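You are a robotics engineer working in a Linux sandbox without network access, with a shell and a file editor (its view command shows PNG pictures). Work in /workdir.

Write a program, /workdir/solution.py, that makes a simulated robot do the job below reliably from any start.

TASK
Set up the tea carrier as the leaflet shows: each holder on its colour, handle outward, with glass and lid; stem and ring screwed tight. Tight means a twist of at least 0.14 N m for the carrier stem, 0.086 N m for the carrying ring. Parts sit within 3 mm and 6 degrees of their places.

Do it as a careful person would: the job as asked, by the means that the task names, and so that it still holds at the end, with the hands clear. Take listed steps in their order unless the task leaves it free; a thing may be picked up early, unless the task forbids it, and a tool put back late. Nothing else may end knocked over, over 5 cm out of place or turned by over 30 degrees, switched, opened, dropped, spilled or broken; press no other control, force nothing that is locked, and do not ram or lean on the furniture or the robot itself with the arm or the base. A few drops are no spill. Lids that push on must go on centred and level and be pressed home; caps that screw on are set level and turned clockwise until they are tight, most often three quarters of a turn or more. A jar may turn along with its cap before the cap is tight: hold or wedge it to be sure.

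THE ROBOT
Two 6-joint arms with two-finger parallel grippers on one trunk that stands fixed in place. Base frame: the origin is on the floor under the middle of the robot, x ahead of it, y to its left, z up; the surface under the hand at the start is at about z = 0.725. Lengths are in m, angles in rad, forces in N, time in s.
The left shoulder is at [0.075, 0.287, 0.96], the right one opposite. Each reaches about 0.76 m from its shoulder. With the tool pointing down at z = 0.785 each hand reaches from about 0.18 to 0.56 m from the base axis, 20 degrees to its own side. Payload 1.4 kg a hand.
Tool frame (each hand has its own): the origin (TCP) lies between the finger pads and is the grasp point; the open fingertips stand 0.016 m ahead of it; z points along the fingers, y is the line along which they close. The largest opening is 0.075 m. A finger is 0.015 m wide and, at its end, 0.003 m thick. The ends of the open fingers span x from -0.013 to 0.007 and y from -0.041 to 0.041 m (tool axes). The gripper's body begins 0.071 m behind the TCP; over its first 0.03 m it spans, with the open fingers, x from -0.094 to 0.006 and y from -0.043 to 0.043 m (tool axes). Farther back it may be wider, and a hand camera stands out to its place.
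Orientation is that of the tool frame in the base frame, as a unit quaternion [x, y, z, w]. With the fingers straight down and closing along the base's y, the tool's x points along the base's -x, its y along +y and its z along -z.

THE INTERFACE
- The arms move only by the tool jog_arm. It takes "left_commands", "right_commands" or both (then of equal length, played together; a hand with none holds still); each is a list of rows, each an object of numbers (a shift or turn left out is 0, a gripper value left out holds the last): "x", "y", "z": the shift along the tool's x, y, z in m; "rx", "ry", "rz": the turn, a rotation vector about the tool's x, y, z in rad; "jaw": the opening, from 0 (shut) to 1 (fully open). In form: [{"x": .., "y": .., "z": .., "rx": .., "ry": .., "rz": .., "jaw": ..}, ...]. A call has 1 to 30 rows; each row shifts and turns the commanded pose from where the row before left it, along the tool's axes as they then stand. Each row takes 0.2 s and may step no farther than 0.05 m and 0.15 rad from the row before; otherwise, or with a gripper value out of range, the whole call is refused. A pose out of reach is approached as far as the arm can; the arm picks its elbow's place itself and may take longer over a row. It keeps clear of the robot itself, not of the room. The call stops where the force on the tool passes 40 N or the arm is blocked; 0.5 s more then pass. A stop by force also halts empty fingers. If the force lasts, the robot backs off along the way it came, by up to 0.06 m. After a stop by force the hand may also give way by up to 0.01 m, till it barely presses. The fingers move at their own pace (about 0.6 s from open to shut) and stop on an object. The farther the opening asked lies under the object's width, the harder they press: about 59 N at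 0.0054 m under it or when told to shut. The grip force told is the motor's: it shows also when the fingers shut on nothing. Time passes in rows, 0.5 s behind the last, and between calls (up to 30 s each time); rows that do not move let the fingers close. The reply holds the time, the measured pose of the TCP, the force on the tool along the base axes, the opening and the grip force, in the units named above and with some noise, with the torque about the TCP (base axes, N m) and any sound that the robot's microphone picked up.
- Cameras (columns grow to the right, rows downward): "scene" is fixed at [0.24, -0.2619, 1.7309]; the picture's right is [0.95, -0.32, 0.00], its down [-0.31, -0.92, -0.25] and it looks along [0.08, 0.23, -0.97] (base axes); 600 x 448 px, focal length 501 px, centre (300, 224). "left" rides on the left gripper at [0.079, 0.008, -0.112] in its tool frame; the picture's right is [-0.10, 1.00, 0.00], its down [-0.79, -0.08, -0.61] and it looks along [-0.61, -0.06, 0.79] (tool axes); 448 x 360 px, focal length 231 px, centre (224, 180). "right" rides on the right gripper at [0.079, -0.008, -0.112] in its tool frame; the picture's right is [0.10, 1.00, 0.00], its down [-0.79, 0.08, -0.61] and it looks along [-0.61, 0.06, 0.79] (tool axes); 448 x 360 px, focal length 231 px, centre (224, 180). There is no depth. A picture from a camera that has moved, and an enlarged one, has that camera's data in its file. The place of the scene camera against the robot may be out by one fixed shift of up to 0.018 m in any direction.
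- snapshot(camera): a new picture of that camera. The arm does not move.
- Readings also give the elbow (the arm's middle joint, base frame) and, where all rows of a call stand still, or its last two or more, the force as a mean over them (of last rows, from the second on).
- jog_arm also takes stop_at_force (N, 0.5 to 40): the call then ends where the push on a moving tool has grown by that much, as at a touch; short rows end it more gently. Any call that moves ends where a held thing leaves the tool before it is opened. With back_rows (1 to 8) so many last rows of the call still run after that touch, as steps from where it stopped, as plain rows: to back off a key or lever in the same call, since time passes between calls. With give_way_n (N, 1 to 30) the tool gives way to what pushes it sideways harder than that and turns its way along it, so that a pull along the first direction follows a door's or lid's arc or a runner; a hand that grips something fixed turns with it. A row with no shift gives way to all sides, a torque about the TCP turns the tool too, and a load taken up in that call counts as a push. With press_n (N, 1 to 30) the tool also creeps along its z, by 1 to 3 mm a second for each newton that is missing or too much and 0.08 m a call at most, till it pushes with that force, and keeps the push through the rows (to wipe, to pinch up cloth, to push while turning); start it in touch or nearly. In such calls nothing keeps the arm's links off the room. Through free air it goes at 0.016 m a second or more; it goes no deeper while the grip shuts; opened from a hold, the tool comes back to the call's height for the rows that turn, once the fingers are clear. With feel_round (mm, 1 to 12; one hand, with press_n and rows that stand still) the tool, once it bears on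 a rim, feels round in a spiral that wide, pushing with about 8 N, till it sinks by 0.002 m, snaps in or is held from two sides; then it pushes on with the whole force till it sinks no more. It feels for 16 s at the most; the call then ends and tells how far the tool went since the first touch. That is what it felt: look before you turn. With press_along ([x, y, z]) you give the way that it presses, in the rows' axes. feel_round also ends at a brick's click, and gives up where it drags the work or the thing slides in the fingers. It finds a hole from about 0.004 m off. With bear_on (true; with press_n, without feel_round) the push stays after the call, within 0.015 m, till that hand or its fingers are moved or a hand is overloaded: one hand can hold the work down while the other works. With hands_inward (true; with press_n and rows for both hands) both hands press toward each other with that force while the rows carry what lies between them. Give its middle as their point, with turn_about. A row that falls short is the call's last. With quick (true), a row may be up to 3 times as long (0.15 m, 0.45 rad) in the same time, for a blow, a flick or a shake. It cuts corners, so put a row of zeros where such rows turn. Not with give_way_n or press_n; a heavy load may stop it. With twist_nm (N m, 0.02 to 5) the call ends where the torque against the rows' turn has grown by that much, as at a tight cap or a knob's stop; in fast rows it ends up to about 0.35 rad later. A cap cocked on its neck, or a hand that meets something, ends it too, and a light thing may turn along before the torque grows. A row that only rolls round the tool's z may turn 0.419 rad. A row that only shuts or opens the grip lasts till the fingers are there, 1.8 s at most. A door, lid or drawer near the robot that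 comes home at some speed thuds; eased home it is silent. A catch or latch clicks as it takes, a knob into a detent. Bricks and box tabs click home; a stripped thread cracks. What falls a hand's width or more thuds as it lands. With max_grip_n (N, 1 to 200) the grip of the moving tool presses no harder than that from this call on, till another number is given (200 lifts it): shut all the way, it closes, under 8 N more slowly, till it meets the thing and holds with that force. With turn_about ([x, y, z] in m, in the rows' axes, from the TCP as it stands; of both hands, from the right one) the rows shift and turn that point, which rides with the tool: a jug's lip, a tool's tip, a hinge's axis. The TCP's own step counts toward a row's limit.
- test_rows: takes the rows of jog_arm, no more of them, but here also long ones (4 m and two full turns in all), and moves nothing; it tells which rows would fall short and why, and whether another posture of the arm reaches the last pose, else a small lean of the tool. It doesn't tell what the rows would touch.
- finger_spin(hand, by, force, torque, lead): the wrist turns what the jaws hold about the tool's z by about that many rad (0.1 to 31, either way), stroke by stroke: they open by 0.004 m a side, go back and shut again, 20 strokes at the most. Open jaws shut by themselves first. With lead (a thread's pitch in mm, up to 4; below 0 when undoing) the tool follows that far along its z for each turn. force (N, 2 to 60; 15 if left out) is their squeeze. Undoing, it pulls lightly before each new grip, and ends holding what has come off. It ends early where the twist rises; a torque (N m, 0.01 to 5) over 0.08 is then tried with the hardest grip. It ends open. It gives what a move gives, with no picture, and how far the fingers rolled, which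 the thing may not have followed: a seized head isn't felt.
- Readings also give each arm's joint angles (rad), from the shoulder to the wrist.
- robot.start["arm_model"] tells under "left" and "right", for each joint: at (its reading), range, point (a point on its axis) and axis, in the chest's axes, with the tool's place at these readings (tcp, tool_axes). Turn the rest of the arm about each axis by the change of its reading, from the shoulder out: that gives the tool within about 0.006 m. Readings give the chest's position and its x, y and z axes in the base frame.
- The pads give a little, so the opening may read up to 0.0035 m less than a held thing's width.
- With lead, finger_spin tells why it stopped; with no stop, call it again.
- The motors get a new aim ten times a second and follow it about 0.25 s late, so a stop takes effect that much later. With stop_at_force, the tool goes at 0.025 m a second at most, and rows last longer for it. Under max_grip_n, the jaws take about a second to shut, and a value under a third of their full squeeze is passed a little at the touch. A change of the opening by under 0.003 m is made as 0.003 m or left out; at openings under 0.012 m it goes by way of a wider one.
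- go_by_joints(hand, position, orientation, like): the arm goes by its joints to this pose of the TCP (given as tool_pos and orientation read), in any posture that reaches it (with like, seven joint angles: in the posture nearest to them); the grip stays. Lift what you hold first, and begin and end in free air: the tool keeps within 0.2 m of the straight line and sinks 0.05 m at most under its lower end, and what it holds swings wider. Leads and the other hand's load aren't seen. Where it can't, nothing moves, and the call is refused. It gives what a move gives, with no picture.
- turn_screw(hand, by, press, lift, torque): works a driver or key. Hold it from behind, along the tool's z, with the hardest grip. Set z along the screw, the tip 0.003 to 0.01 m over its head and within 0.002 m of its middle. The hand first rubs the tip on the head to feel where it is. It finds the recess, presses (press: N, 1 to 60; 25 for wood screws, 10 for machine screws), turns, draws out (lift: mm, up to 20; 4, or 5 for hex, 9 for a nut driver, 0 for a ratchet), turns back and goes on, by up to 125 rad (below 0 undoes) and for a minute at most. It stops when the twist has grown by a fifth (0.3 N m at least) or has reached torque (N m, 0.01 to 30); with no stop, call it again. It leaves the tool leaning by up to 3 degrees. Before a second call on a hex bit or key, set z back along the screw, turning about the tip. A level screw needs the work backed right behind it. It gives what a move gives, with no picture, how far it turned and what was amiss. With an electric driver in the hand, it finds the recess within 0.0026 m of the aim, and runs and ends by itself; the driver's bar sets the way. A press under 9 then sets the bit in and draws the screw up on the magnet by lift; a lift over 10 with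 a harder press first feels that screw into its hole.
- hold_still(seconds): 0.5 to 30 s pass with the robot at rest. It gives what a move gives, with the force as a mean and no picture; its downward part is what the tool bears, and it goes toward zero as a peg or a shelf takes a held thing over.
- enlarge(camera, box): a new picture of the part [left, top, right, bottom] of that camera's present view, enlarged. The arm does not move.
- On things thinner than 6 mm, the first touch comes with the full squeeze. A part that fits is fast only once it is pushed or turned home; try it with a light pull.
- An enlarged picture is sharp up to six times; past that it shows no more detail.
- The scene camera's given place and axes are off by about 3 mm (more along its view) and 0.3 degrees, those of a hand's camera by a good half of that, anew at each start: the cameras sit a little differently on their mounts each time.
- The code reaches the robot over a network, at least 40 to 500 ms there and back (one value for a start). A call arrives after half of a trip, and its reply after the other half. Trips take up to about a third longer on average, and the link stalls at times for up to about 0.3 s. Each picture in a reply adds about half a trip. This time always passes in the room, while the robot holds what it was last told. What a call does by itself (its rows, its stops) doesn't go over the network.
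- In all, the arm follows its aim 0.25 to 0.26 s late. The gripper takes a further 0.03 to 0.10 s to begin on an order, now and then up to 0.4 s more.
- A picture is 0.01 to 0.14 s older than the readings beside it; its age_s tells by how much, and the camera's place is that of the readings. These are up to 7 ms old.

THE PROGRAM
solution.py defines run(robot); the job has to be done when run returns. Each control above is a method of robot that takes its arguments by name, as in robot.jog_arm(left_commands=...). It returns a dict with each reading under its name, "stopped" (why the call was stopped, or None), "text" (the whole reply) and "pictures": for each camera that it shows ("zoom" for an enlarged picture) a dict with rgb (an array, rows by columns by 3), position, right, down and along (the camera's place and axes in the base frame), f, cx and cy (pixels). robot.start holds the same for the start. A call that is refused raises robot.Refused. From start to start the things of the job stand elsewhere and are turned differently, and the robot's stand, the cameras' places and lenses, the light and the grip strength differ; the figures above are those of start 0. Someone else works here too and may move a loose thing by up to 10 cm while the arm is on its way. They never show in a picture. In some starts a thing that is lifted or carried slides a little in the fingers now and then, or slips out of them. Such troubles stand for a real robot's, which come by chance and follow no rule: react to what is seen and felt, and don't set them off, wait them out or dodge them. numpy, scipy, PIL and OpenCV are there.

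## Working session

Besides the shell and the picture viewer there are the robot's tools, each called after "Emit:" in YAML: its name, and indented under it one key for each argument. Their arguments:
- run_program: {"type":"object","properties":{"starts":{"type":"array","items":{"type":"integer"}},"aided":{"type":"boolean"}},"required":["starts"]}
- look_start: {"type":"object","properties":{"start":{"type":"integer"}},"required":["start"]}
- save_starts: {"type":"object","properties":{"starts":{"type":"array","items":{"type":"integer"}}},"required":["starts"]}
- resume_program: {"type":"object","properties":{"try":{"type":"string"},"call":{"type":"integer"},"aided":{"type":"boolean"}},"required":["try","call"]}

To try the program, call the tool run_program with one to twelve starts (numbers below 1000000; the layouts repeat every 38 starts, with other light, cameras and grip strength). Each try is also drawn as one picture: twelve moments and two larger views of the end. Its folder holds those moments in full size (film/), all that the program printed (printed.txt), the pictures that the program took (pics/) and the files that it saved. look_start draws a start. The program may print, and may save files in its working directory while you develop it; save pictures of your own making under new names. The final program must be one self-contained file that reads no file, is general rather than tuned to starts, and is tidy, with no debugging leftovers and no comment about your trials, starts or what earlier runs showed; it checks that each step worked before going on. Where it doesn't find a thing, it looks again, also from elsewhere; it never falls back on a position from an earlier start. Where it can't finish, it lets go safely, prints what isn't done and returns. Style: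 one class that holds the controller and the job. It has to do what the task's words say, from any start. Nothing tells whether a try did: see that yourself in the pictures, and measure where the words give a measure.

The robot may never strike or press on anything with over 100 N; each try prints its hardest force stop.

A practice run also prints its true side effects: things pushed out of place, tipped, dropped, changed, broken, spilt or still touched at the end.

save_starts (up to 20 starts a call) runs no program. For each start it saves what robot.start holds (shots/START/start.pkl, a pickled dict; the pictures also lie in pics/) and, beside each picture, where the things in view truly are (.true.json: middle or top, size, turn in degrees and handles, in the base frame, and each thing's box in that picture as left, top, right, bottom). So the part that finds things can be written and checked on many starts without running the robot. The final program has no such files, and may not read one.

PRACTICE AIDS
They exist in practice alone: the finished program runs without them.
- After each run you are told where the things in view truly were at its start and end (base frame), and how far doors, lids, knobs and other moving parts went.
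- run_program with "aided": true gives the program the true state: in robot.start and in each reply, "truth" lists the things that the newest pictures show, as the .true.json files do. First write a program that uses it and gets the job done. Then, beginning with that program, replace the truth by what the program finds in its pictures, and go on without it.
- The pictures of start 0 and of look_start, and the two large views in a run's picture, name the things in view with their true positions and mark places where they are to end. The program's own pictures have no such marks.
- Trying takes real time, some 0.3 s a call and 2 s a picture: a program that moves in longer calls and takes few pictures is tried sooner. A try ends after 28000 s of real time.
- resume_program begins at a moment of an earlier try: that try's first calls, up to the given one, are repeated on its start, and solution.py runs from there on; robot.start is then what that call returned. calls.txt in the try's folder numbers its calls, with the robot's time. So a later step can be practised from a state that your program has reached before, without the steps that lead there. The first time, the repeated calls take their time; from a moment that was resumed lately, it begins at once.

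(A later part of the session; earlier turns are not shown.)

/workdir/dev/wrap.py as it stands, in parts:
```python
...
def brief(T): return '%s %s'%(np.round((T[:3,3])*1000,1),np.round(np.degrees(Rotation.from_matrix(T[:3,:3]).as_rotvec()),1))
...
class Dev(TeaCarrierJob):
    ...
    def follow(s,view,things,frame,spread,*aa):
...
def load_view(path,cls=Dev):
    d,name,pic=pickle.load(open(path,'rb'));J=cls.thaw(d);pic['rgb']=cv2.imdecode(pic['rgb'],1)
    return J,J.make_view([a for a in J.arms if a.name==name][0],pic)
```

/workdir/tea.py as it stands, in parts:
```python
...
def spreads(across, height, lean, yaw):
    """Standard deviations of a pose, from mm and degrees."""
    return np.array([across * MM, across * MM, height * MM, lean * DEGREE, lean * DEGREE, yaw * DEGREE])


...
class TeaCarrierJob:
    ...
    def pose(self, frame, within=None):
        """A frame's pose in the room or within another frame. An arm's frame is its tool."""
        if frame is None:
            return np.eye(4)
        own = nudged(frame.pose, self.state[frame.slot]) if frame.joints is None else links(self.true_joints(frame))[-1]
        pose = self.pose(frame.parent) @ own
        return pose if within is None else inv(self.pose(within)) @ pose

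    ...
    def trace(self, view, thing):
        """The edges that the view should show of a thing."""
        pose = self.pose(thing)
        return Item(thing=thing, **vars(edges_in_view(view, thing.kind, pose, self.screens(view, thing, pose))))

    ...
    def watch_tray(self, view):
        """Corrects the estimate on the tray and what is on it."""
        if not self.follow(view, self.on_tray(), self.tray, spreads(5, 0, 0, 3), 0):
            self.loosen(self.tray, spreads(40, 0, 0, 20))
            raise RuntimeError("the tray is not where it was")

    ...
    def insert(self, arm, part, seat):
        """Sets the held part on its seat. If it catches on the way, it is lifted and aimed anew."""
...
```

```bash
cd /workdir; cat src/b_shapes.py; cat dev/mm.py
```

```text
# ---------------------------------------------------------------- parts

def lathe(profile, at=(0, 0, 0), axis=UP, lines=(), clear=False):
    """A turned body. The profile is (radius, height) in mm, with the solid on its left."""
    profile = MM * np.array(profile, float)
    step = np.diff(profile, axis=0)
    return Item(profile=profile, normal=unit(np.c_[step[:, 1], -step[:, 0]]), lines=lines, clear=clear,
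                pose=shift(MM * np.array(at)) @ aligned(np.array(axis, float)))


def wire(points, radius):
    points = np.array(points, float)
    return [lathe([(radius, 0), (radius, norm(b - a))], a, unit(b - a)) for a, b in zip(points, points[1:])]


# The colours of the tray's sockets, counterclockwise.
COLOURS = ("red", "yellow", "green", "blue", "white")
SOCKETS = spin(2, np.arange(5) * 0.4 * np.pi) @ shift((0.066, 0, 0))
# The leaflet's order, and how high over the table each part sits in the end (mm).
SEAT_HEIGHTS = {"holder": 4.3, "glass": 8.2, "lid": 80, "stem": 8.2, "bowl": 133.2, "cover": 158.2, "ring": 178.2}
SOCKET = [(29, 3), (29, 4), (29, 12), (26, 12), (26, 4.3), (0, 4.3)]
LOOP = [(15.95 + 2.83 * np.cos(a), 2.83 * np.sin(a)) for a in np.linspace(0, 13 * np.pi / 6, 14)]
SHAPES = {
    "tray": [lathe([(0, 0), (102, 0), (103.9, 12), (100.8, 12), (99, 4), (11.9, 4), (11.9, 8.2), (3, 8.2), (3, 16.6),
                    (1.9, 17.6), (0, 17.6)])] + [lathe(SOCKET, at / MM, lines=(1,)) for at in SOCKETS[:, :3, 3]],
    "holder": [lathe([(0, 0), (22.3, 0), (24, 1.7), (24, 36), (22.2, 36), (22.2, 2), (0, 2)])]
    + wire([(24, 0, 32), (37, 0, 32), (40, 0, 28.5), (39.5, 0, 19.5), (24, 0, 11.3)], 2),
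    "glass": [lathe([(0, 0), (19.4, 0), (20.8, 40), (23.5, 58), (23.7, 60.1), (24.1, 64.1), (24.8, 70), (25.4, 78.1),
                     (0, 78.1)], lines=(3, 4, 5, 6), clear=True)],
    "lid": [lathe([(0, 0), (18, 0), (19, 6.2), (27, 6.2), (27, 8.2), (17, 11.2), (6.9, 13.5), (6.9, 25.5), (5.4, 27),
                   (0, 27)])],
    "bowl": [lathe([(0, 0), (24, 0), (28, 4), (28, 20.1), (28, 25), (28, 30), (24.9, 30), (24.9, 4), (7.5, 4),
                    (7.5, 23.1), (4.4, 23.1), (4.4, 0)], lines=(3, 4))],
    "cover": [lathe([(0, 0), (23, 0), (24, 5), (29, 5), (29, 8), (10, 8), (10, 20), (4.5, 20), (4.5, 0)])],
    "stem": [lathe([(0, 0), (10.9, 0), (10.9, 11.4), (10.9, 31.6), (8, 36), (5.4, 36), (5.4, 112), (14, 112),
                    (14, 125), (3.95, 125), (3.95, 166.6), (3, 168), (3, 179), (2, 180), (0, 180)])],
    "block": [lathe([(11.5, 0), (28, 0), (28, 36), (11.5, 36), (11.5, 0)])],
    "ring": [lathe([(3.2, 8), (3.2, 1), (4.2, 0), (11, 0), (11, 12.8), (5.8, 17.8), (0, 17.8)], lines=(2,)),
             lathe(LOOP, (0, 0, 33), (0, 1, 0))],
}

# For each paint, the ranges of its green to red and of its blue to green.
PAINTS = {"red": ((0, 0.62), (0, 9)), "yellow": ((0.75, 0.97), (0, 0.76)), "green": ((1.15, 99), (0, 0.9)),
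          "blue": ((0.9, 99), (1.2, 9)), "white": ((0.94, 1.08), (0.92, 1.08)), "copper": ((0.55, 0.83), (0.6, 0.92)),
          "clear": ((0.92, 1.7), (0.8, 1.05))}
# The paint of each kind of part; a holder has that of its place.
COATS = {"glass": "clear", "lid": "white", "stem": "yellow", "bowl": "white", "cover": "copper", "ring": "yellow"}
# How well an outline must lie on the edges of a close picture, and of several views if the part has fallen.
LEAST_SUPPORT = dict(tray=0.28, holder=0.25, glass=0.2, lid=0.3, stem=0.28, bowl=0.28, cover=0.28, ring=0.2)
LEAST_FALLEN = dict(holder=0.46, glass=0.35, lid=0.5, stem=0.42, bowl=0.48, cover=0.48, ring=0.48)

TURNS = spin(2, np.arange(0, 360, 6) * DEGREE)
LEANS = np.array([spin(0, a) @ spin(1, b) for a, b in product(np.linspace(-5, 5, 5) * DEGREE, repeat=2)])
# The ring as it lies on its side, with the middle of its loop over the origin.
LYING = shift(6.3 * MM * UP) @ spin(1, 102.6 * DEGREE) @ spin(2, np.pi / 2) @ shift(-0.033 * UP)


def look_of(kind, circles, painted_circle, attitudes=TURNS[:1]):
    """How a part shows from above, by circles (radius, height; mm), and how it may rest under their middle."""
    return Item(kind=kind, circles=circles, painted_circle=painted_circle, attitudes=attitudes)


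# Parts are recognised in this order, the plainest first.
LOOKS = [
    look_of("bowl", [(28, 30), (24.9, 30), (7.5, 23), (4.4, 23)], (26, 30)),
    look_of("holder", [(24, 36), (22.2, 36)], (14, 36), TURNS),
    look_of("cover", [(29, 8), (10, 20), (4.5, 20)], (19, 8)),
    look_of("lid", [(27, 8), (27, 8), (6.9, 23)], (19, 8)),
    look_of("stem", [(11.5, 36), (9.8, 31)], (5, 36), shift(0.04 * UP) @ LEANS @ shift(-0.035 * UP)),
    look_of("glass", [(25.4, 78), (24.8, 70), (24.1, 64), (23.6, 59), (19, 0)], (10, 0)),
    look_of("ring", [(18.9, 8), (13.1, 8)], (16, 8), TURNS[::2] @ LYING),
]


def leaning(leans, step):
    """Attitudes at these leans toward all sides, about step degrees apart."""
    return np.array([spin(2, yaw) @ spin(1, lean) @ spin(2, -yaw) for lean in DEGREE * np.array(leans)
                     for yaw in np.linspace(0, 2 * np.pi, int(360 / step * np.sin(lean)) + 1, endpoint=False)])


# The attitudes in which a part is sought after a fall. Long ones that lie on their side take finer steps.
TUMBLED = leaning((0, 12, 25, 40, 56, 74, 90, 105), 14)
FALLS = {
    "glass": np.r_[TUMBLED, leaning([85.6], 5)],
    "stem": np.r_[TUMBLED[:7], leaning((80, 88.4), 2.5)],
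    "ring": np.r_[(TUMBLED[:7, None] @ TURNS[::4] @ LYING).reshape(-1, 4, 4), TURNS[:30:2]],
}
# Points throughout one tile of that search.
CUBE = np.array(list(product(np.linspace(-0.045, 0.045, 10), repeat=3)))


def outline(body, eye, spacing):
    """Points and tangents of a turned body's corners and contours, seen from eye."""
    eye = moved(inv(body.pose), eye)
    reach, toward = norm(eye[:2]), bearing(eye)
    profile, normal = body.profile, body.normal
    points, tangents = [np.zeros((0, 3))], [np.zeros((0, 3))]
    for i, (r, z) in enumerate(profile[1:-1]):
        angle = np.linspace(0, 2 * np.pi, int(np.clip(2 * np.pi * r / spacing, 12, 120)), endpoint=False)
        outward, upward = normal[i:i + 2].T
        facing = np.outer(reach * np.cos(angle - toward) - r, outward) + upward * (eye[2] - z) > 0
        marked = normal[i] @ normal[i + 1] < 0.6 or i + 1 in body.lines
        angle = angle[(facing[:, 0] != facing[:, 1]) | (marked & (facing[:, 0] | (body.clear and i + 1 in body.lines)))]
        points.append(r * heading(angle) + z * UP)
        tangents.append(heading(angle + np.pi / 2))
    for start, end, (out, up) in zip(profile, profile[1:], normal):
        cosine = (start[0] - up * (eye[2] - start[1]) / max(out, 0.3)) / max(reach, 1e-6)
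        if out > 0.3 and norm(end - start) > 2.5 * MM and abs(cosine) < 1:
            count = int(np.ceil(norm(end - start) / spacing))
            r, z = (start + np.outer((np.arange(count) + 0.5) / count, end - start)).T
            for angle in (toward + np.arccos(cosine), toward - np.arccos(cosine)):
                points.append(np.outer(r, heading(angle)) + np.outer(z, UP))
                tangents.append(np.tile(out * UP - up * heading(angle), (count, 1)))
    return moved(body.pose, np.vstack(points)), np.vstack(tangents) @ body.pose[:3, :3].T


def hidden_by(body, points, eye):
    """Which of the points the turned body hides from eye."""
    start = moved(inv(body.pose), points)[:, None]
    way = unit(moved(inv(body.pose), eye) - start)
    (r0, z0), (dr, dz) = body.profile[:-1].T, np.diff(body.profile, axis=0).T
    rise = np.where(abs(way[..., 2]) < 1e-4, 1e-4, way[..., 2])
    first, onward = (z0 - start[..., 2]) / rise, np.where(abs(dz) < 1e-7, 1e-7, dz) / rise
    base, drift = start[..., :2] + first[..., None] * way[..., :2], onward[..., None] * way[..., :2]
    a, b, c = (drift ** 2).sum(-1) - dr ** 2, (base * drift).sum(-1) - r0 * dr, (base ** 2).sum(-1) - r0 ** 2
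    square = b * b - a * c
    share = (np.multiply.outer([-1, 1], np.sqrt(np.maximum(square, 0))) - b) / np.where(a == 0, 1e-18, a)
    return ((square > 0) & (share >= 0) & (share <= 1) & (first + share * onward > 0.6 * MM)).any((0, 2))


def may_hide(body, points, eye):
    """Whether the body comes near the line from any of the points to eye."""
    low, high = body.profile.min(0), body.profile.max(0)
    middle = moved(body.pose, UP * (low[1] + high[1]) / 2) - eye
    return norm(np.cross(unit(points - eye), middle), axis=1).min() < np.hypot(high[0], (high[1] - low[1]) / 2) + 0.01


"montage over runs: cols scale RUN:call ..."
import sys,glob,os
sys.path.insert(0,'/workdir/dev')
from wrap import *
from lib import montage
ims=[];lab=[]
for a in sys.argv[3:]:
    r,n=a.split(':');run=glob.glob('/workdir/runs/%s'%r.replace('_','_start'))[0];raw=n.startswith('r');n=n.lstrip('r');lo,hi=(n.split('-')*2)[:2]
    for n in range(int(lo),int(hi)+1):
        f='%s/over/%04d.jpg'%(run,n);g='%s/views/%04d.pkl'%(run,n)
        if os.path.exists(f) and not raw: ims.append(cv2.imread(f)[...,::-1])
        elif os.path.exists(g): ims.append(cv2.resize(cv2.imdecode(pickle.load(open(g,'rb'))[2]['rgb'],1),None,fx=2,fy=2,interpolation=cv2.INTER_CUBIC))
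        else: continue
        lab.append('%s:%d'%(r,n))
montage(ims,'/workdir/dev/m.png',int(sys.argv[1]),float(sys.argv[2])/2,lab)
```

```bash
cd /workdir; sed -n '/^def tiles_round/,$p' src/c_pictures.py | head -90; python dev/mm.py 4 0.8 038_283:r713 038_283:r715 038_283:r718 038_283:r720 038_283:r722 038_283:r724 038_283:r726 038_283:r728
```

```text
def tiles_round(point, props):
    """Middles of cubes that cover the table round a point and the solids on which a part could be propped."""
    tiles = point + np.array(list(product((-0.09, 0, 0.09), (-0.09, 0, 0.09), (0.05, 0.14, 0.23))))
    return tiles[(tiles[:, 2] < TABLE + 0.09) | (distance_to(props, tiles[:, None] + CUBE).min(1) < 0.01)]


def fallen_poses(views, kind, tiles, taken):
    """The likeliest poses, where its paint shows, of a part that has come to rest anyhow within the tiles."""
    def best(fits):
        return max(fits, key=lambda fit: fit.score)

    def refined(fit, step, reach):
        turns = product((0, -step, step), repeat=3) if step else [(0, 0, 0)]
        attitudes = np.array([nudged(fit.pose, np.r_[0, 0, 0, turn]) for turn in turns])
        return best(scan(views, kind, attitudes, fit.middle, reach, taken))

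    small = [halved(view) for view in views]
    rough = [scan(small, kind, FALLS.get(kind, TUMBLED), tile, 0.046, taken)
             for tile in tiles if paint_at(small, tile + CUBE).max() > 0.3]
    fits = sorted((refined(best(fits), 0, 0.014) for fits in zip(*rough)), key=lambda fit: -fit.score)[:4]
    for step in (6 * DEGREE, 3 * DEGREE, 2 * DEGREE):
        fits = [refined(fit, step, 0.006) for fit in fits]
    return [fit.pose for fit in fits if paint_at(views, fit.middle[None])[0] > 0.3]
```

View /workdir/dev/m.png

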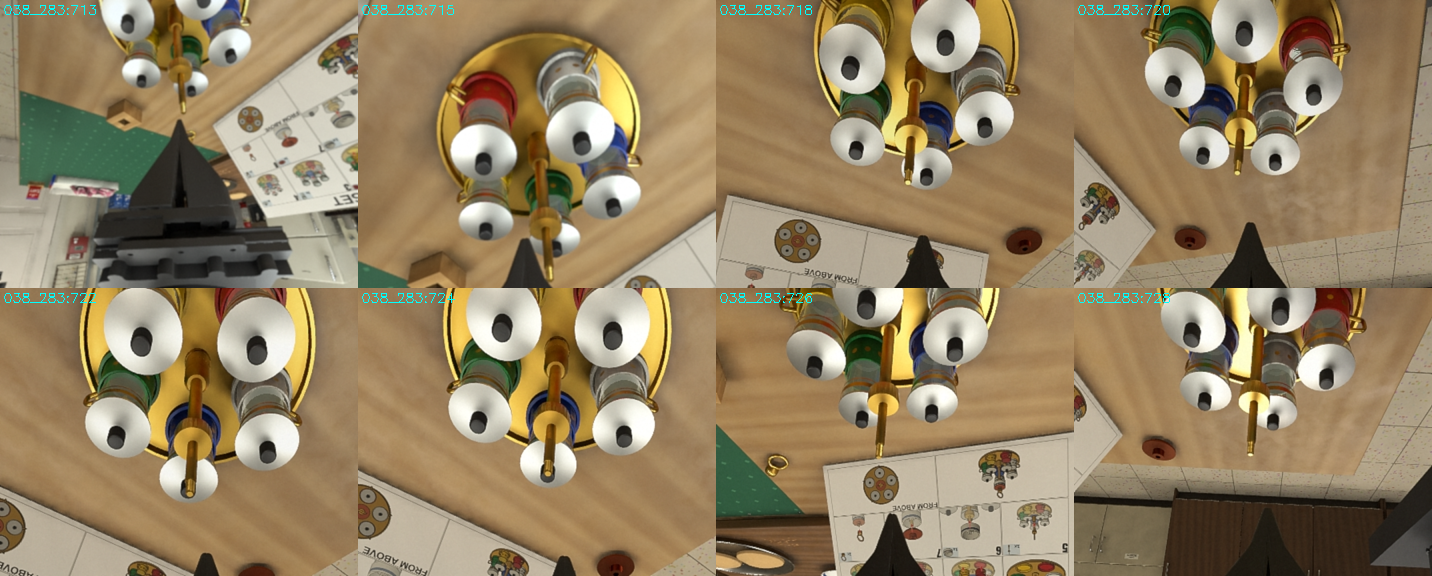

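```bash
cd /workdir; grep -E "^(94[6-9]|95[0-5]) " runs/038_start283/log.txt | sed -E 's/\[[-0-9. ]+\]//g' | cut -c1-330; echo; grep -E "^(71[4-9]|72[0-4]) " runs/038_start305/log.txt | sed -E 's/\[[-0-9. ]+\]//g' | cut -c1-330; python dev/mm.py 4 0.8 038_283:r950-955 038_305:r719-724 038_305:r783-787
```

```text
948 t2615 follow 948 [368, 367, 367, 368, 368, 369, 368, 366, 368, 369, 367, 370, 367, 369, 367, 369, 366, 367, 368, 367, 368, 367, 369, 367, 369, 369, 370, 370, 368, 368, 367, 368] 2.3s tray:0.57 
951 t2628 follow 951 [1404, 1409] 1.1s tray:0.75  holder:0.55  holder:0.72  holder:0.54  holder:0.46  holder:0.52  glass:0.48  glass:0.51  glass:0.45  glass:0.40  glass:0.46  lid:0.81  lid:0.74  lid:0.77  lid:0.55  stem:0.69 
953 t2631 follow 953 [1163, 1168] 1.1s tray:0.75  holder:0.55  holder:0.56  holder:0.42  holder:0.44  glass:0.42  glass:0.46  glass:0.48  glass:0.50  lid:0.80  lid:0.80  lid:0.77  lid:0.55  stem:0.74 
955 t2637 follow 955 [1008, 1022] 1.0s tray:0.72  holder:0.51  holder:0.38  holder:0.43  holder:0.61  glass:0.49  glass:0.40  glass:0.41  glass:0.39  lid:0.73  lid:0.66  lid:0.71  lid:0.49  stem:0.75 
955 t2637 MISSING lid for the red place 358.0

715 t1441 follow 715 [0, 0, 0, 0, 0, 0, 0, 0, 0, 0, 0, 0, 0, 0, 0, 0, 0, 0, 0, 0, 0, 0, 0, 0, 0, 0] 0.9s bowl:0.00 
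715 t1441 follow 715 [0, 0, 0, 0, 0, 0, 0, 0, 0, 0, 0, 0, 0, 0, 0, 0, 0, 0, 0, 0, 0, 0, 0, 0, 0, 0, 0, 0, 0, 0, 0, 0] 1.0s bowl:0.00 
717 t1445 follow 717 [498, 498, 507, 501, 492, 499, 491, 500, 506, 493, 508, 507, 506, 507, 507, 507, 508, 508, 507, 507, 507, 507, 507, 507, 508, 501, 500, 507, 508, 507, 507, 509] 2.1s tray:0.65 
720 t1458 follow 720 [968, 968] 1.9s tray:0.65  holder:0.59  holder:0.36  holder:0.40  glass:0.64  glass:0.37  lid:0.85  lid:0.75  lid:0.77  stem:0.73 
722 t1464 follow 722 [951, 956] 2.2s tray:0.74  holder:0.49  holder:0.43  holder:0.47  holder:0.32  glass:0.45  glass:0.60  glass:0.58  lid:0.84  lid:0.77  lid:0.74  stem:0.79 
724 t1471 follow 724 [869, 886] 1.0s tray:0.49  holder:0.50  holder:0.43  holder:0.30  holder:0.50  glass:0.57  glass:0.59  glass:0.24  glass:0.51  lid:0.70  lid:0.68  lid:0.67  lid:0.32  stem:0.52 
724 t1471 MISSING lid for the red place 334.0
```

View /workdir/dev/m.png

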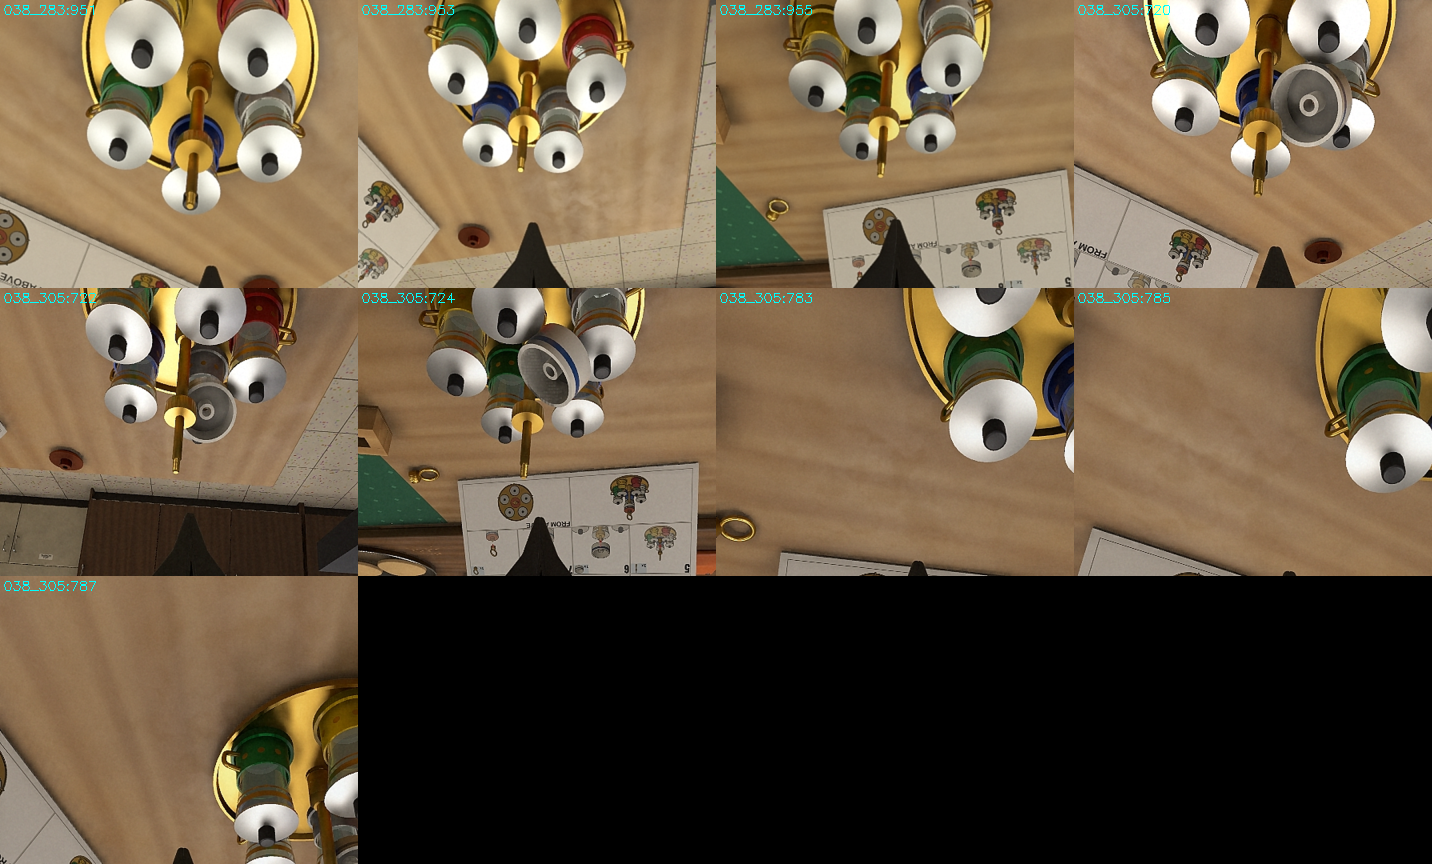

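```bash
cd /workdir; sed -n '/^def scan/,/^def tiles_round/p' src/c_pictures.py; sed -n '/^def leaflet_foot/,/^def /p' src/c_pictures.py; sed -n '/^def paint_at/,/^def /p' src/c_pictures.py
```

```text
def scan(views, kind, attitudes, around, reach, taken):
    """For each attitude of a part, the place within reach of around where it fits the views best.

    The part has to rest on the table or be close to one of the solids that are taken."""
    corners = surface_points(SOLIDS[kind])
    centred, attitudes = shift(-corners[:, 2].mean() * UP), shift(-attitudes[:, :3, 3]) @ attitudes
    steps = np.arange(-reach, reach, max(2 * MM, reach / 15))
    grid = around + np.stack(np.meshgrid(steps, steps, steps, indexing="ij")[::-1], -1).reshape(len(steps), -1, 3)
    pixels, room = [project(view, grid) for view in views], distance_to(taken, grid)
    propped, weight = room < norm(moved(centred, corners), axis=1).max(), (room > 0) * (1 + paint_at(views, grid))
    for attitude in attitudes @ centred:
        lowest = grid[:, 0, 2] + moved(attitude, corners)[:, 2].min() - TABLE
        middle = around + UP * steps[abs(lowest).argmin()] * (reach > 0.02)
        pose, total = shift(middle) @ attitude, np.zeros(room.shape)
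        for view, places in zip(views, pixels):
            offsets = places - project(view, middle)
            most = int(min(abs(offsets).max(), 200)) + 2
            scores = offset_scores(view, *pixels_of(view, edges_in_view(view, kind, pose, (), False), pose), most)
            total += sample(cv2.dilate(scores, np.ones((3, 3))), offsets + most)
        total *= weight * (lowest[:, None] > -7 * MM) * (propped | (lowest[:, None] < 5 * MM))
        middle = grid.reshape(-1, 3)[total.argmax()]
        yield Item(score=total.max(), middle=middle, pose=shift(middle) @ attitude)


def tiles_round(point, props):
def leaflet_foot(tone, low, tray):
    """Pose of the middle of the leaflet's lower edge: the start of a wide white sheet beyond the tray."""
    white, best = painted(tone, "white"), Item(score=60, pose=None)
    for yaw in np.arange(-30, 31) * DEGREE:
        frame = shift(tray) @ spin(2, yaw)
        grid = moved(frame, level_grid((0.1, -0.5), (0.55, 0.5), 2 * MM, -TABLE))
        strip = sample(white, (grid[..., :2] - low) / MM)
        step = np.roll(cv2.blur(strip, (9, 1)), -6, 1) - np.roll(cv2.blur(strip, (5, 1)), 3, 1)
        score = cv2.blur(step, (1, 211), borderType=cv2.BORDER_CONSTANT) * 211
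        if score.max() > best.score:
            best = Item(score=score.max(), pose=shift(grid.reshape(-1, 3)[score.argmax()]) @ spin(2, yaw))
    return best.pose


def peaks(score, count, apart):
def paint_at(views, points):
    return np.mean([sample(view.paint, project(view, points)) for view in views], 0)


def scan(views, kind, attitudes, around, reach, taken):
```

```bash
cd /workdir; grep -E "^(72[2-9]|730|74[5-9]|75[0-9]|80[0-4]|84[0-9]|85[0-9]|116[2-9]) .*follow" runs/038_start261/log.txt | sed -E 's/\[[-0-9., ]+\]//g; s/(holder|glass):[0-9.]+ +//g' | cut -c1-200; tail -25 runs/038_start261/printed.txt | cut -c1-200;  python dev/mm.py 3 1 038_261:r800-804 038_261:r1164-1169
```

```text
722 t1465 follow 722  0.4s tray:0.65  lid:0.65  lid:0.63  lid:0.76  stem:0.60  bowl:0.61 
726 t1478 follow 726  0.7s tray:0.78  lid:0.84  lid:0.80  lid:0.78  lid:0.70  lid:0.80  stem:0.71  bowl:0.72 
728 t1483 follow 728  0.6s tray:0.77  lid:0.79  lid:0.82  lid:0.82  lid:0.74  lid:0.81  stem:0.72  bowl:0.71 
730 t1487 follow 730  0.7s tray:0.77  lid:0.85  lid:0.81  lid:0.77  lid:0.76  lid:0.81  stem:0.74  bowl:0.74 
747 t1524 follow 747  0.7s cover:0.00 
747 t1524 follow 747  0.9s cover:0.56 
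749 t1529 follow 749  2.0s tray:0.71 
752 t1541 follow 752  0.5s tray:0.76  lid:0.82  lid:0.86  lid:0.78  lid:0.48  lid:0.79  stem:0.61  bowl:0.34 
754 t1544 follow 754  0.6s tray:0.78  lid:0.79  lid:0.86  lid:0.81  lid:0.66  lid:0.78  stem:0.65  bowl:0.35 
756 t1548 follow 756  0.6s tray:0.76  lid:0.81  lid:0.76  lid:0.72  lid:0.69  lid:0.78  stem:0.70  bowl:0.36 
800 t1686 follow 800  0.6s tray:0.76  lid:0.82  lid:0.87  lid:0.77  lid:0.60  lid:0.79  stem:0.69  bowl:0.76  cover:0.67 
802 t1688 follow 802  0.7s tray:0.78  lid:0.79  lid:0.86  lid:0.81  lid:0.76  lid:0.80  stem:0.74  bowl:0.76  cover:0.69 
804 t1692 follow 804  0.7s tray:0.74  lid:0.82  lid:0.76  lid:0.74  lid:0.74  lid:0.79  stem:0.80  bowl:0.75  cover:0.77 
841 t1791 follow 841  0.8s ring:0.00 
841 t1791 follow 841  1.0s ring:0.21 
843 t1798 follow 843  2.4s tray:0.70 
847 t1813 follow 847  1.2s tray:0.76  lid:0.75  lid:0.85  lid:0.78  lid:0.77  stem:0.70  bowl:0.82  cover:0.72 
849 t1818 follow 849  1.1s tray:0.78  lid:0.80  lid:0.70  lid:0.75  stem:0.74  bowl:0.74  cover:0.73 
851 t1822 follow 851  1.1s tray:0.76  lid:0.84  lid:0.80  lid:0.77  lid:0.76  stem:0.70  bowl:0.79  cover:0.76 
1162 t2391 follow 1162  0.3s lid:0.45  cover:0.68  ring:0.63 
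1165 t2402 follow 1165  0.6s tray:0.76  lid:0.76  lid:0.76  lid:0.74  lid:0.75  stem:0.72  bowl:0.70  cover:0.70  ring:0.63 
1167 t2406 follow 1167  0.7s tray:0.75  lid:0.75  lid:0.73  lid:0.81  lid:0.34  lid:0.72  stem:0.81  bowl:0.71  cover:0.74  ring:0.71 
1169 t2412 follow 1169  1.2s tray:0.76  lid:0.75  lid:0.76  lid:0.70  lid:0.71  stem:0.80  bowl:0.75  cover:0.76  ring:0.70 
Dropped on purpose: lid for the blue place
Mishap: test drop
The stem is tight at 0.52 N m
Dropped on purpose: cover
Mishap: test drop
Dropped on purpose: ring
Mishap: test drop
The ring is tight at 0.25 N m
Not done: nothing
```

View /workdir/dev/m.png

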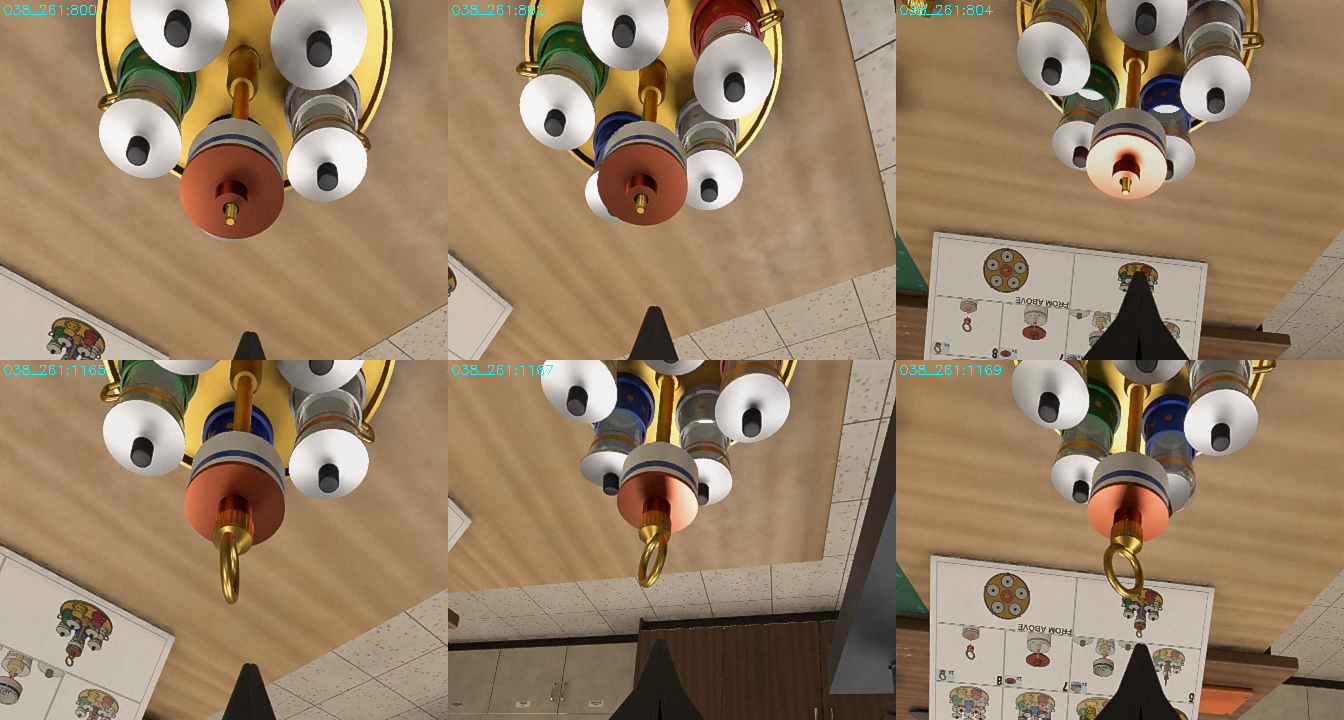

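```bash
cd /workdir; cat dev/wrap.py; cat dev/sol_dev.py
```

```text
"""Development wrapper: logs, overlays, checkpoints."""
import sys,pickle,time,os,traceback
sys.path[:0]=['/workdir']
import tea
from tea import *
np.set_printoptions(precision=2,suppress=True,linewidth=200)
import __main__
if not hasattr(__main__,'Refused'): __main__.Refused=type('Refused',(Exception,),{})
class Counter:
    def __init__(s,robot,n=0): s.robot=robot;s.n=n;s.start=robot.start;s.Refused=robot.Refused
    def __getattr__(s,name):
        f=getattr(s.robot,name)
        def call(**k):
            r=f(**k);s.n+=1;return r
        return call
def overlay(J,view,things,k=2):
    im=cv2.resize(view.rgb,None,fx=k,fy=k,interpolation=cv2.INTER_CUBIC)
    for th in things:
        tr=J.trace(view,th)
        if len(tr.points):
            for u in (project(view,moved(J.pose(th),tr.points))+.5)*k-.5:
                cv2.circle(im,tuple((u*16).round().astype(int)),12,(0,255,255) if th.support else (255,0,255),-1,cv2.LINE_AA,4)
    return im
def brief(T): return '%s %s'%(np.round((T[:3,3])*1000,1),np.round(np.degrees(Rotation.from_matrix(T[:3,:3]).as_rotvec()),1))
tea.brief=brief
class Small(pickle.Pickler):
    def reducer_override(s,o):
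        if type(o) is Item and hasattr(o,'hover'): return Item,(),{'axis':o.axis}
        return NotImplemented
def dump(o,f):
    with open(f,'wb') as h: Small(h).dump(o)
class Dev(TeaCarrierJob):
    depth=0;n=0;keep=True
    def say(s,*a):
        with open('log.txt','a') as f: print('%d t%.0f'%(s.robot.n,s.reply['t']),*a,file=f)
    def make_view(s,arm,picture):
        v=super().make_view(arm,picture);v.rgb=np.asarray(picture['rgb']);v.picture={k:x for k,x in picture.items()};v.call=s.robot.n
        if s.keep:
            os.makedirs('views',exist_ok=True);pic=dict(v.picture);pic['rgb']=cv2.imencode('.png',v.rgb)[1]
            d=s.frozen();d['covariance']=d['covariance'].astype(np.float32)
            dump((d,arm.name,pic),'views/%04d.pkl'%v.call)
        return v
    def frozen(s):
        d={k:v for k,v in s.__dict__.items() if k not in('robot','views','match','mishaps')};d['reply']={k:v for k,v in s.reply.items() if k not in('pictures','truth','arm_model')};return d
    def match(s,view,things,*a,**k):
        if s.depth: return super().match(view,things,*a,**k)
        pre=[s.pose(t,view.arm.camera) for t in things];s.depth=1
        try: seen=super().match(view,things,*a,**k)
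        finally: s.depth=0
        s.say('match',view.call,' '.join('%s:%.2f %s'%(t.kind,t.support,np.round(view.pose[:3,:3]@(s.pose(t,view.arm.camera)-p)[:3,3]*1000,1)) for t,p in zip(things,pre)))
        if s.keep:
            os.makedirs('over',exist_ok=True);im=overlay(s,view,things);cv2.imwrite('over/%04d.jpg'%view.call,im[...,::-1],[1,85])
        return seen
    def follow(s,view,things,frame,spread,*aa):
        pre=[s.pose(t,view.arm.camera) for t in things];s.depth=1;log=[];m=s.match
        def spy(*a,**k):
            s.depth+=1;r=m(*a,**k);s.depth-=1
            if s.depth==1: log.append(round(sum(t.support*len(t.points) for t in r)))
            return r
        s.match=spy;t0=time.process_time()
        try: seen=super().follow(view,things,frame,spread,*aa)
        finally: s.depth=0;del s.match
        s.say('follow',view.call,log,'%.1fs'%(time.process_time()-t0),' '.join('%s:%.2f %s'%(t.kind,t.support,np.round(view.pose[:3,:3]@(s.pose(t,view.arm.camera)-p)[:3,3]*1000,1)) for t,p in zip(things,pre) if t.support or len(things)==1))
        if s.keep:
            view.drawn=getattr(view,'drawn',[])+list(things)
            os.makedirs('over',exist_ok=True);im=overlay(s,view,view.drawn);cv2.imwrite('over/%04d.jpg'%view.call,im[...,::-1],[1,85])
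        return seen
    def checkpoint(s,name):
        d=s.frozen();d['calls']=s.robot.n;dump(d,'cp_%s.pkl'%name);s.say('CHECKPOINT',name)
    @classmethod
    def thaw(cls,d,robot=None):
        if isinstance(d,str):
            f=d;d=pickle.load(open(d,'rb'))
            if isinstance(d,tuple): d=d[0];d['calls']=int(f[-8:-4])
        J=cls.__new__(cls);J.__dict__.update(d);J.covariance=J.covariance.astype(float);J.random=np.random.default_rng(0)
        J.robot=Counter(robot,d['calls']) if robot else Item(n=0)
        J.mishaps=(RuntimeError,ValueError,cv2.error)+((robot.Refused,) if robot else ())
        if robot and 'left_tool_pos' in robot.start: J.note(robot.start)
        if not robot: J.keep=False;J.say=lambda *a:print(*a)
        for a in J.arms: a.snags=getattr(a,'snags',[])
        for t in J.things:
            t.tries=getattr(t,"tries",0);t.misses=getattr(t,"misses",[])
            if not hasattr(t,'paint'): t.paint=t.kind in LOOKS and (LOOKS[t.kind].coat[2] or t.colour);t.grip=LYING_RING if t.kind=='ring' else GRIPS.get(t.kind)
            elif t.grip is not None: t.grip=LYING_RING if t.grip.axis!=2 else GRIPS[t.kind]
        return J
def load_view(path,cls=Dev):
    d,name,pic=pickle.load(open(path,'rb'));J=cls.thaw(d);pic['rgb']=cv2.imdecode(pic['rgb'],1)
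    return J,J.make_view([a for a in J.arms if a.name==name][0],pic)

import sys
sys.path.insert(0,'/workdir/dev')
from wrap import *
def run(robot):
    J=Dev(Counter(robot));t0=time.time()
    try: J.run()
    except Exception: J.say(traceback.format_exc());print(traceback.format_exc()[-400:])
    print('real %.0f cpu %.0f calls %d'%(time.time()-t0,time.process_time(),J.robot.n))
```

```bash
cd /workdir; grep -E "^(963|972) " runs/038_start283/log.txt | grep -v bowl | cut -c1-140; grep -E "^(732|740) " runs/038_start305/log.txt | cut -c1-140
cat > dev/t_lid.py <<'E'
import sys;sys.path.insert(0,'/workdir/dev')
from wrap import *
for run,ns,k in (('283',(718,720,722,951,953,955),10),('305',(720,722,724),10),('261',(847,849,851,1165,1167,1169),13)):
    for n in ns:
        J,v=load_view('/workdir/runs/038_start%s/views/%04d.pkl'%(run,n));J.say=lambda *a:None
        p=J.parts[k];J.watch_tray(v);s0=p.support;c=len(J.trace(v,p).points)
        J.follow(v,[p],p,spreads(4,2,8,0),12)
        print(run,n,p.name,c,round(s0,2),round(p.support,2),brief(inv(p.seat)@J.pose(p,J.tray)))
E
python dev/t_lid.py
```

```text
963 t2648 lid for the red place (12, 252) 0.21931694 0.19444230677904906
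963 t2648 lid for the red place (8, 147) 0.18887927 0.20537106081461295
963 t2648 lid for the red place (10, 206) 0.18730676 0.20098967287275527
963 t2648 lid for the red place (12, 285) 0.1687956 0.13508608412309467
963 t2648 FALLEN lid for the red place [352.2 -55.6 807.3] [-2.1 -1.9  3. ] 0.46 0.0
963 t2648 FALLEN lid for the red place [353.  -54.4 805.2] [ 19.2 -12.2  -7.3] 0.37 0.0
963 t2648 FALLEN lid for the red place [354.2 -54.1 804.6] [ 25.3 -16.1   6.5] 0.36 0.0
963 t2648 FALLEN lid for the red place [353.1 -55.5 805.3] [-0.9 -1.3 -8.2] 0.47 0.0
963 t2648 FALLEN lid for the red place [352.9 -55.3 805. ] [  0.1  -0.  178.6] 0.45 0.0
963 t2648 SOUGHT lid for the red place False 0.0 [354.  -54.5 805.4] [ 0.  -0.2 18.7]
972 t2695 lid for the red place (7, 190) 0.22342241 0.22668203858361727
972 t2695 lid for the red place (13, 179) 0.16480786 0.12567013405595232
972 t2695 lid for the red place (26, 189) 0.15856099 0.11284059950909536
972 t2695 lid for the red place (9, 205) 0.15664093 0.13962964610806827
972 t2695 FALLEN lid for the red place [353.1 -54.5 805.3] [ 0.  0. -4.] 0.44 0.0
972 t2695 FALLEN lid for the red place [352.7 -54.  803.4] [ 2.5  2.4 -5.9] 0.41 0.0
972 t2695 FALLEN lid for the red place [352.6 -53.8 803.4] [ 3.6  3.  -2.3] 0.42 0.0
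972 t2695 FALLEN lid for the red place [353.2 -54.3 805.3] [ 0.9 -1.   7.2] 0.43 0.0
972 t2695 FALLEN lid for the red place [352.9 -55.3 805. ] [  0.1  -0.  178.6] 0.44 0.0
972 t2695 SOUGHT lid for the red place False 0.0 [354.  -54.5 805.4] [ 0.  -0.2 18.7]
732 t1485 bowl (23, 97) 0.17333072 0.1468574893279154
732 t1485 FALLEN lid for the red place [438.5  23.7 825.5] [ 35.4 -33.   -2.3] 0.44 0.0
732 t1485 FALLEN lid for the red place [431.6  29.4 816.6] [39.1  9.7  7.6] 0.38 0.0
732 t1485 FALLEN lid for the red place [437.5  20.2 829.8] [ 26.1 -50.    1.6] 0.4 0.0
732 t1485 FALLEN lid for the red place [437.6  17.7 824.4] [ 13.9 -33.5   4.3] 0.45 0.0
732 t1485 FALLEN lid for the red place [392.4  -5.3 805.1] [  -0.1   -0.1 -178.8] 0.28 0.0
732 t1485 SOUGHT lid for the red place False 0.0 [393.6  -4.6 805.3] [ 0.1  0.2 31.3]
732 t1485 FALLEN bowl [432.    2.2 834. ] [-111.6   23.4   -3.8] 0.41 0.0
732 t1485 FALLEN bowl [435.6  31.7 810.5] [33.3 -6.6  6.7] 0.48 0.0
732 t1485 FALLEN bowl [422.3  -1.9 845.5] [-101.2   64.8    4.5] 0.41 0.4
732 t1485 FALLEN bowl [435.4  -0.1 836.4] [-115.7    2.5   -4.8] 0.45 0.4
732 t1485 FALLEN bowl [458.5  -3.8 858.2] [  -0.1   -0.1 -178.8] -0.02 0.4
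732 t1485 SOUGHT bowl True 0.4 [435.6  31.7 810.5] [33.3 -6.6  6.7]
740 t1532 lid for the red place (2, 215) 0.25271547 0.22037350904373895
740 t1532 lid for the red place (1, 256) 0.23297095 0.20303035811554615
740 t1532 lid for the red place (1, 290) 0.21161558 0.09427072309461752
740 t1532 lid for the red place (253, 25) 0.20948286 0.14290393866542586
740 t1532 FALLEN lid for the red place [391.1  -7.6 805.3] [-0.2 -2.   9. ] 0.4 0.0
740 t1532 FALLEN lid for the red place [389.9  -6.8 804.1] [ -0.9  -1.2 -11.2] 0.38 0.0
740 t1532 FALLEN lid for the red place [390.6  -8.  805.3] [-2.3  1.   4.9] 0.38 0.0
740 t1532 FALLEN lid for the red place [390.9  -7.4 805.3] [ 1.1 -0.7 -6.2] 0.4 0.0
740 t1532 FALLEN lid for the red place [392.4  -5.3 805.1] [  -0.1   -0.1 -178.8] 0.38 0.0
740 t1532 SOUGHT lid for the red place False 0.0 [393.6  -4.6 805.3] [ 0.1  0.2 31.3]
283 718 lid for the red place 111 0.32 0.7 [ 0.8 -0.1  0.3] [  -0.5    0.1 -160.1]
283 720 lid for the red place 120 0.0 0.76 [ 0.8 -0.3 -0. ] [  -0.4   -0.3 -160. ]
283 722 lid for the red place 151 0.0 0.8 [ 0.8 -0.2 -0.1] [  -0.2   -0.2 -159.9]
283 951 lid for the red place 152 0.0 0.8 [ 0.8 -0.1 -0.1] [  -0.3   -0.2 -159.9]
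283 953 lid for the red place 120 0.0 0.77 [ 0.8 -0.1  0. ] [  -0.4   -0.  -159.8]
283 955 lid for the red place 86 0.0 0.8 [1.  0.1 0.4] [   0.     0.2 -159.8]
305 720 lid for the red place 115 0.0 0.81 [ 1.7  1.2 -0.2] [   0.8    0.3 -149.9]
305 722 lid for the red place 120 0.0 0.65 [ 2.   0.7 -0.3] [  -0.2    1.3 -149.9]
305 724 lid for the red place 99 0.0 0.73 [ 1.8  1.6 -0.1] [   0.8   -0.3 -150. ]
261 847 lid for the blue place 30 0.0 0.59 [-1.4  8.5  0.3] [ -1.3  -9.8 -39.8]
261 849 lid for the blue place 56 0.0 0.39 [-6.3 -1.8 -1. ] [ -0.5  -4.8 -39.9]
261 851 lid for the blue place 27 0.0 0.55 [-0.4 -7.   0.4] [  7.9  -5.3 -39.8]
261 1165 lid for the blue place 0 0.0 0.0 [0.1 0.3 0.3] [  0.    0.3 -39.9]
261 1167 lid for the blue place 61 0.34 0.61 [ 1.2 -3.2 -0.3] [ -8.1   4.4 -39.8]
261 1169 lid for the blue place 56 0.0 0.39 [-6.6 -1.4 -1.1] [  0.   -6.9 -39.9]
```

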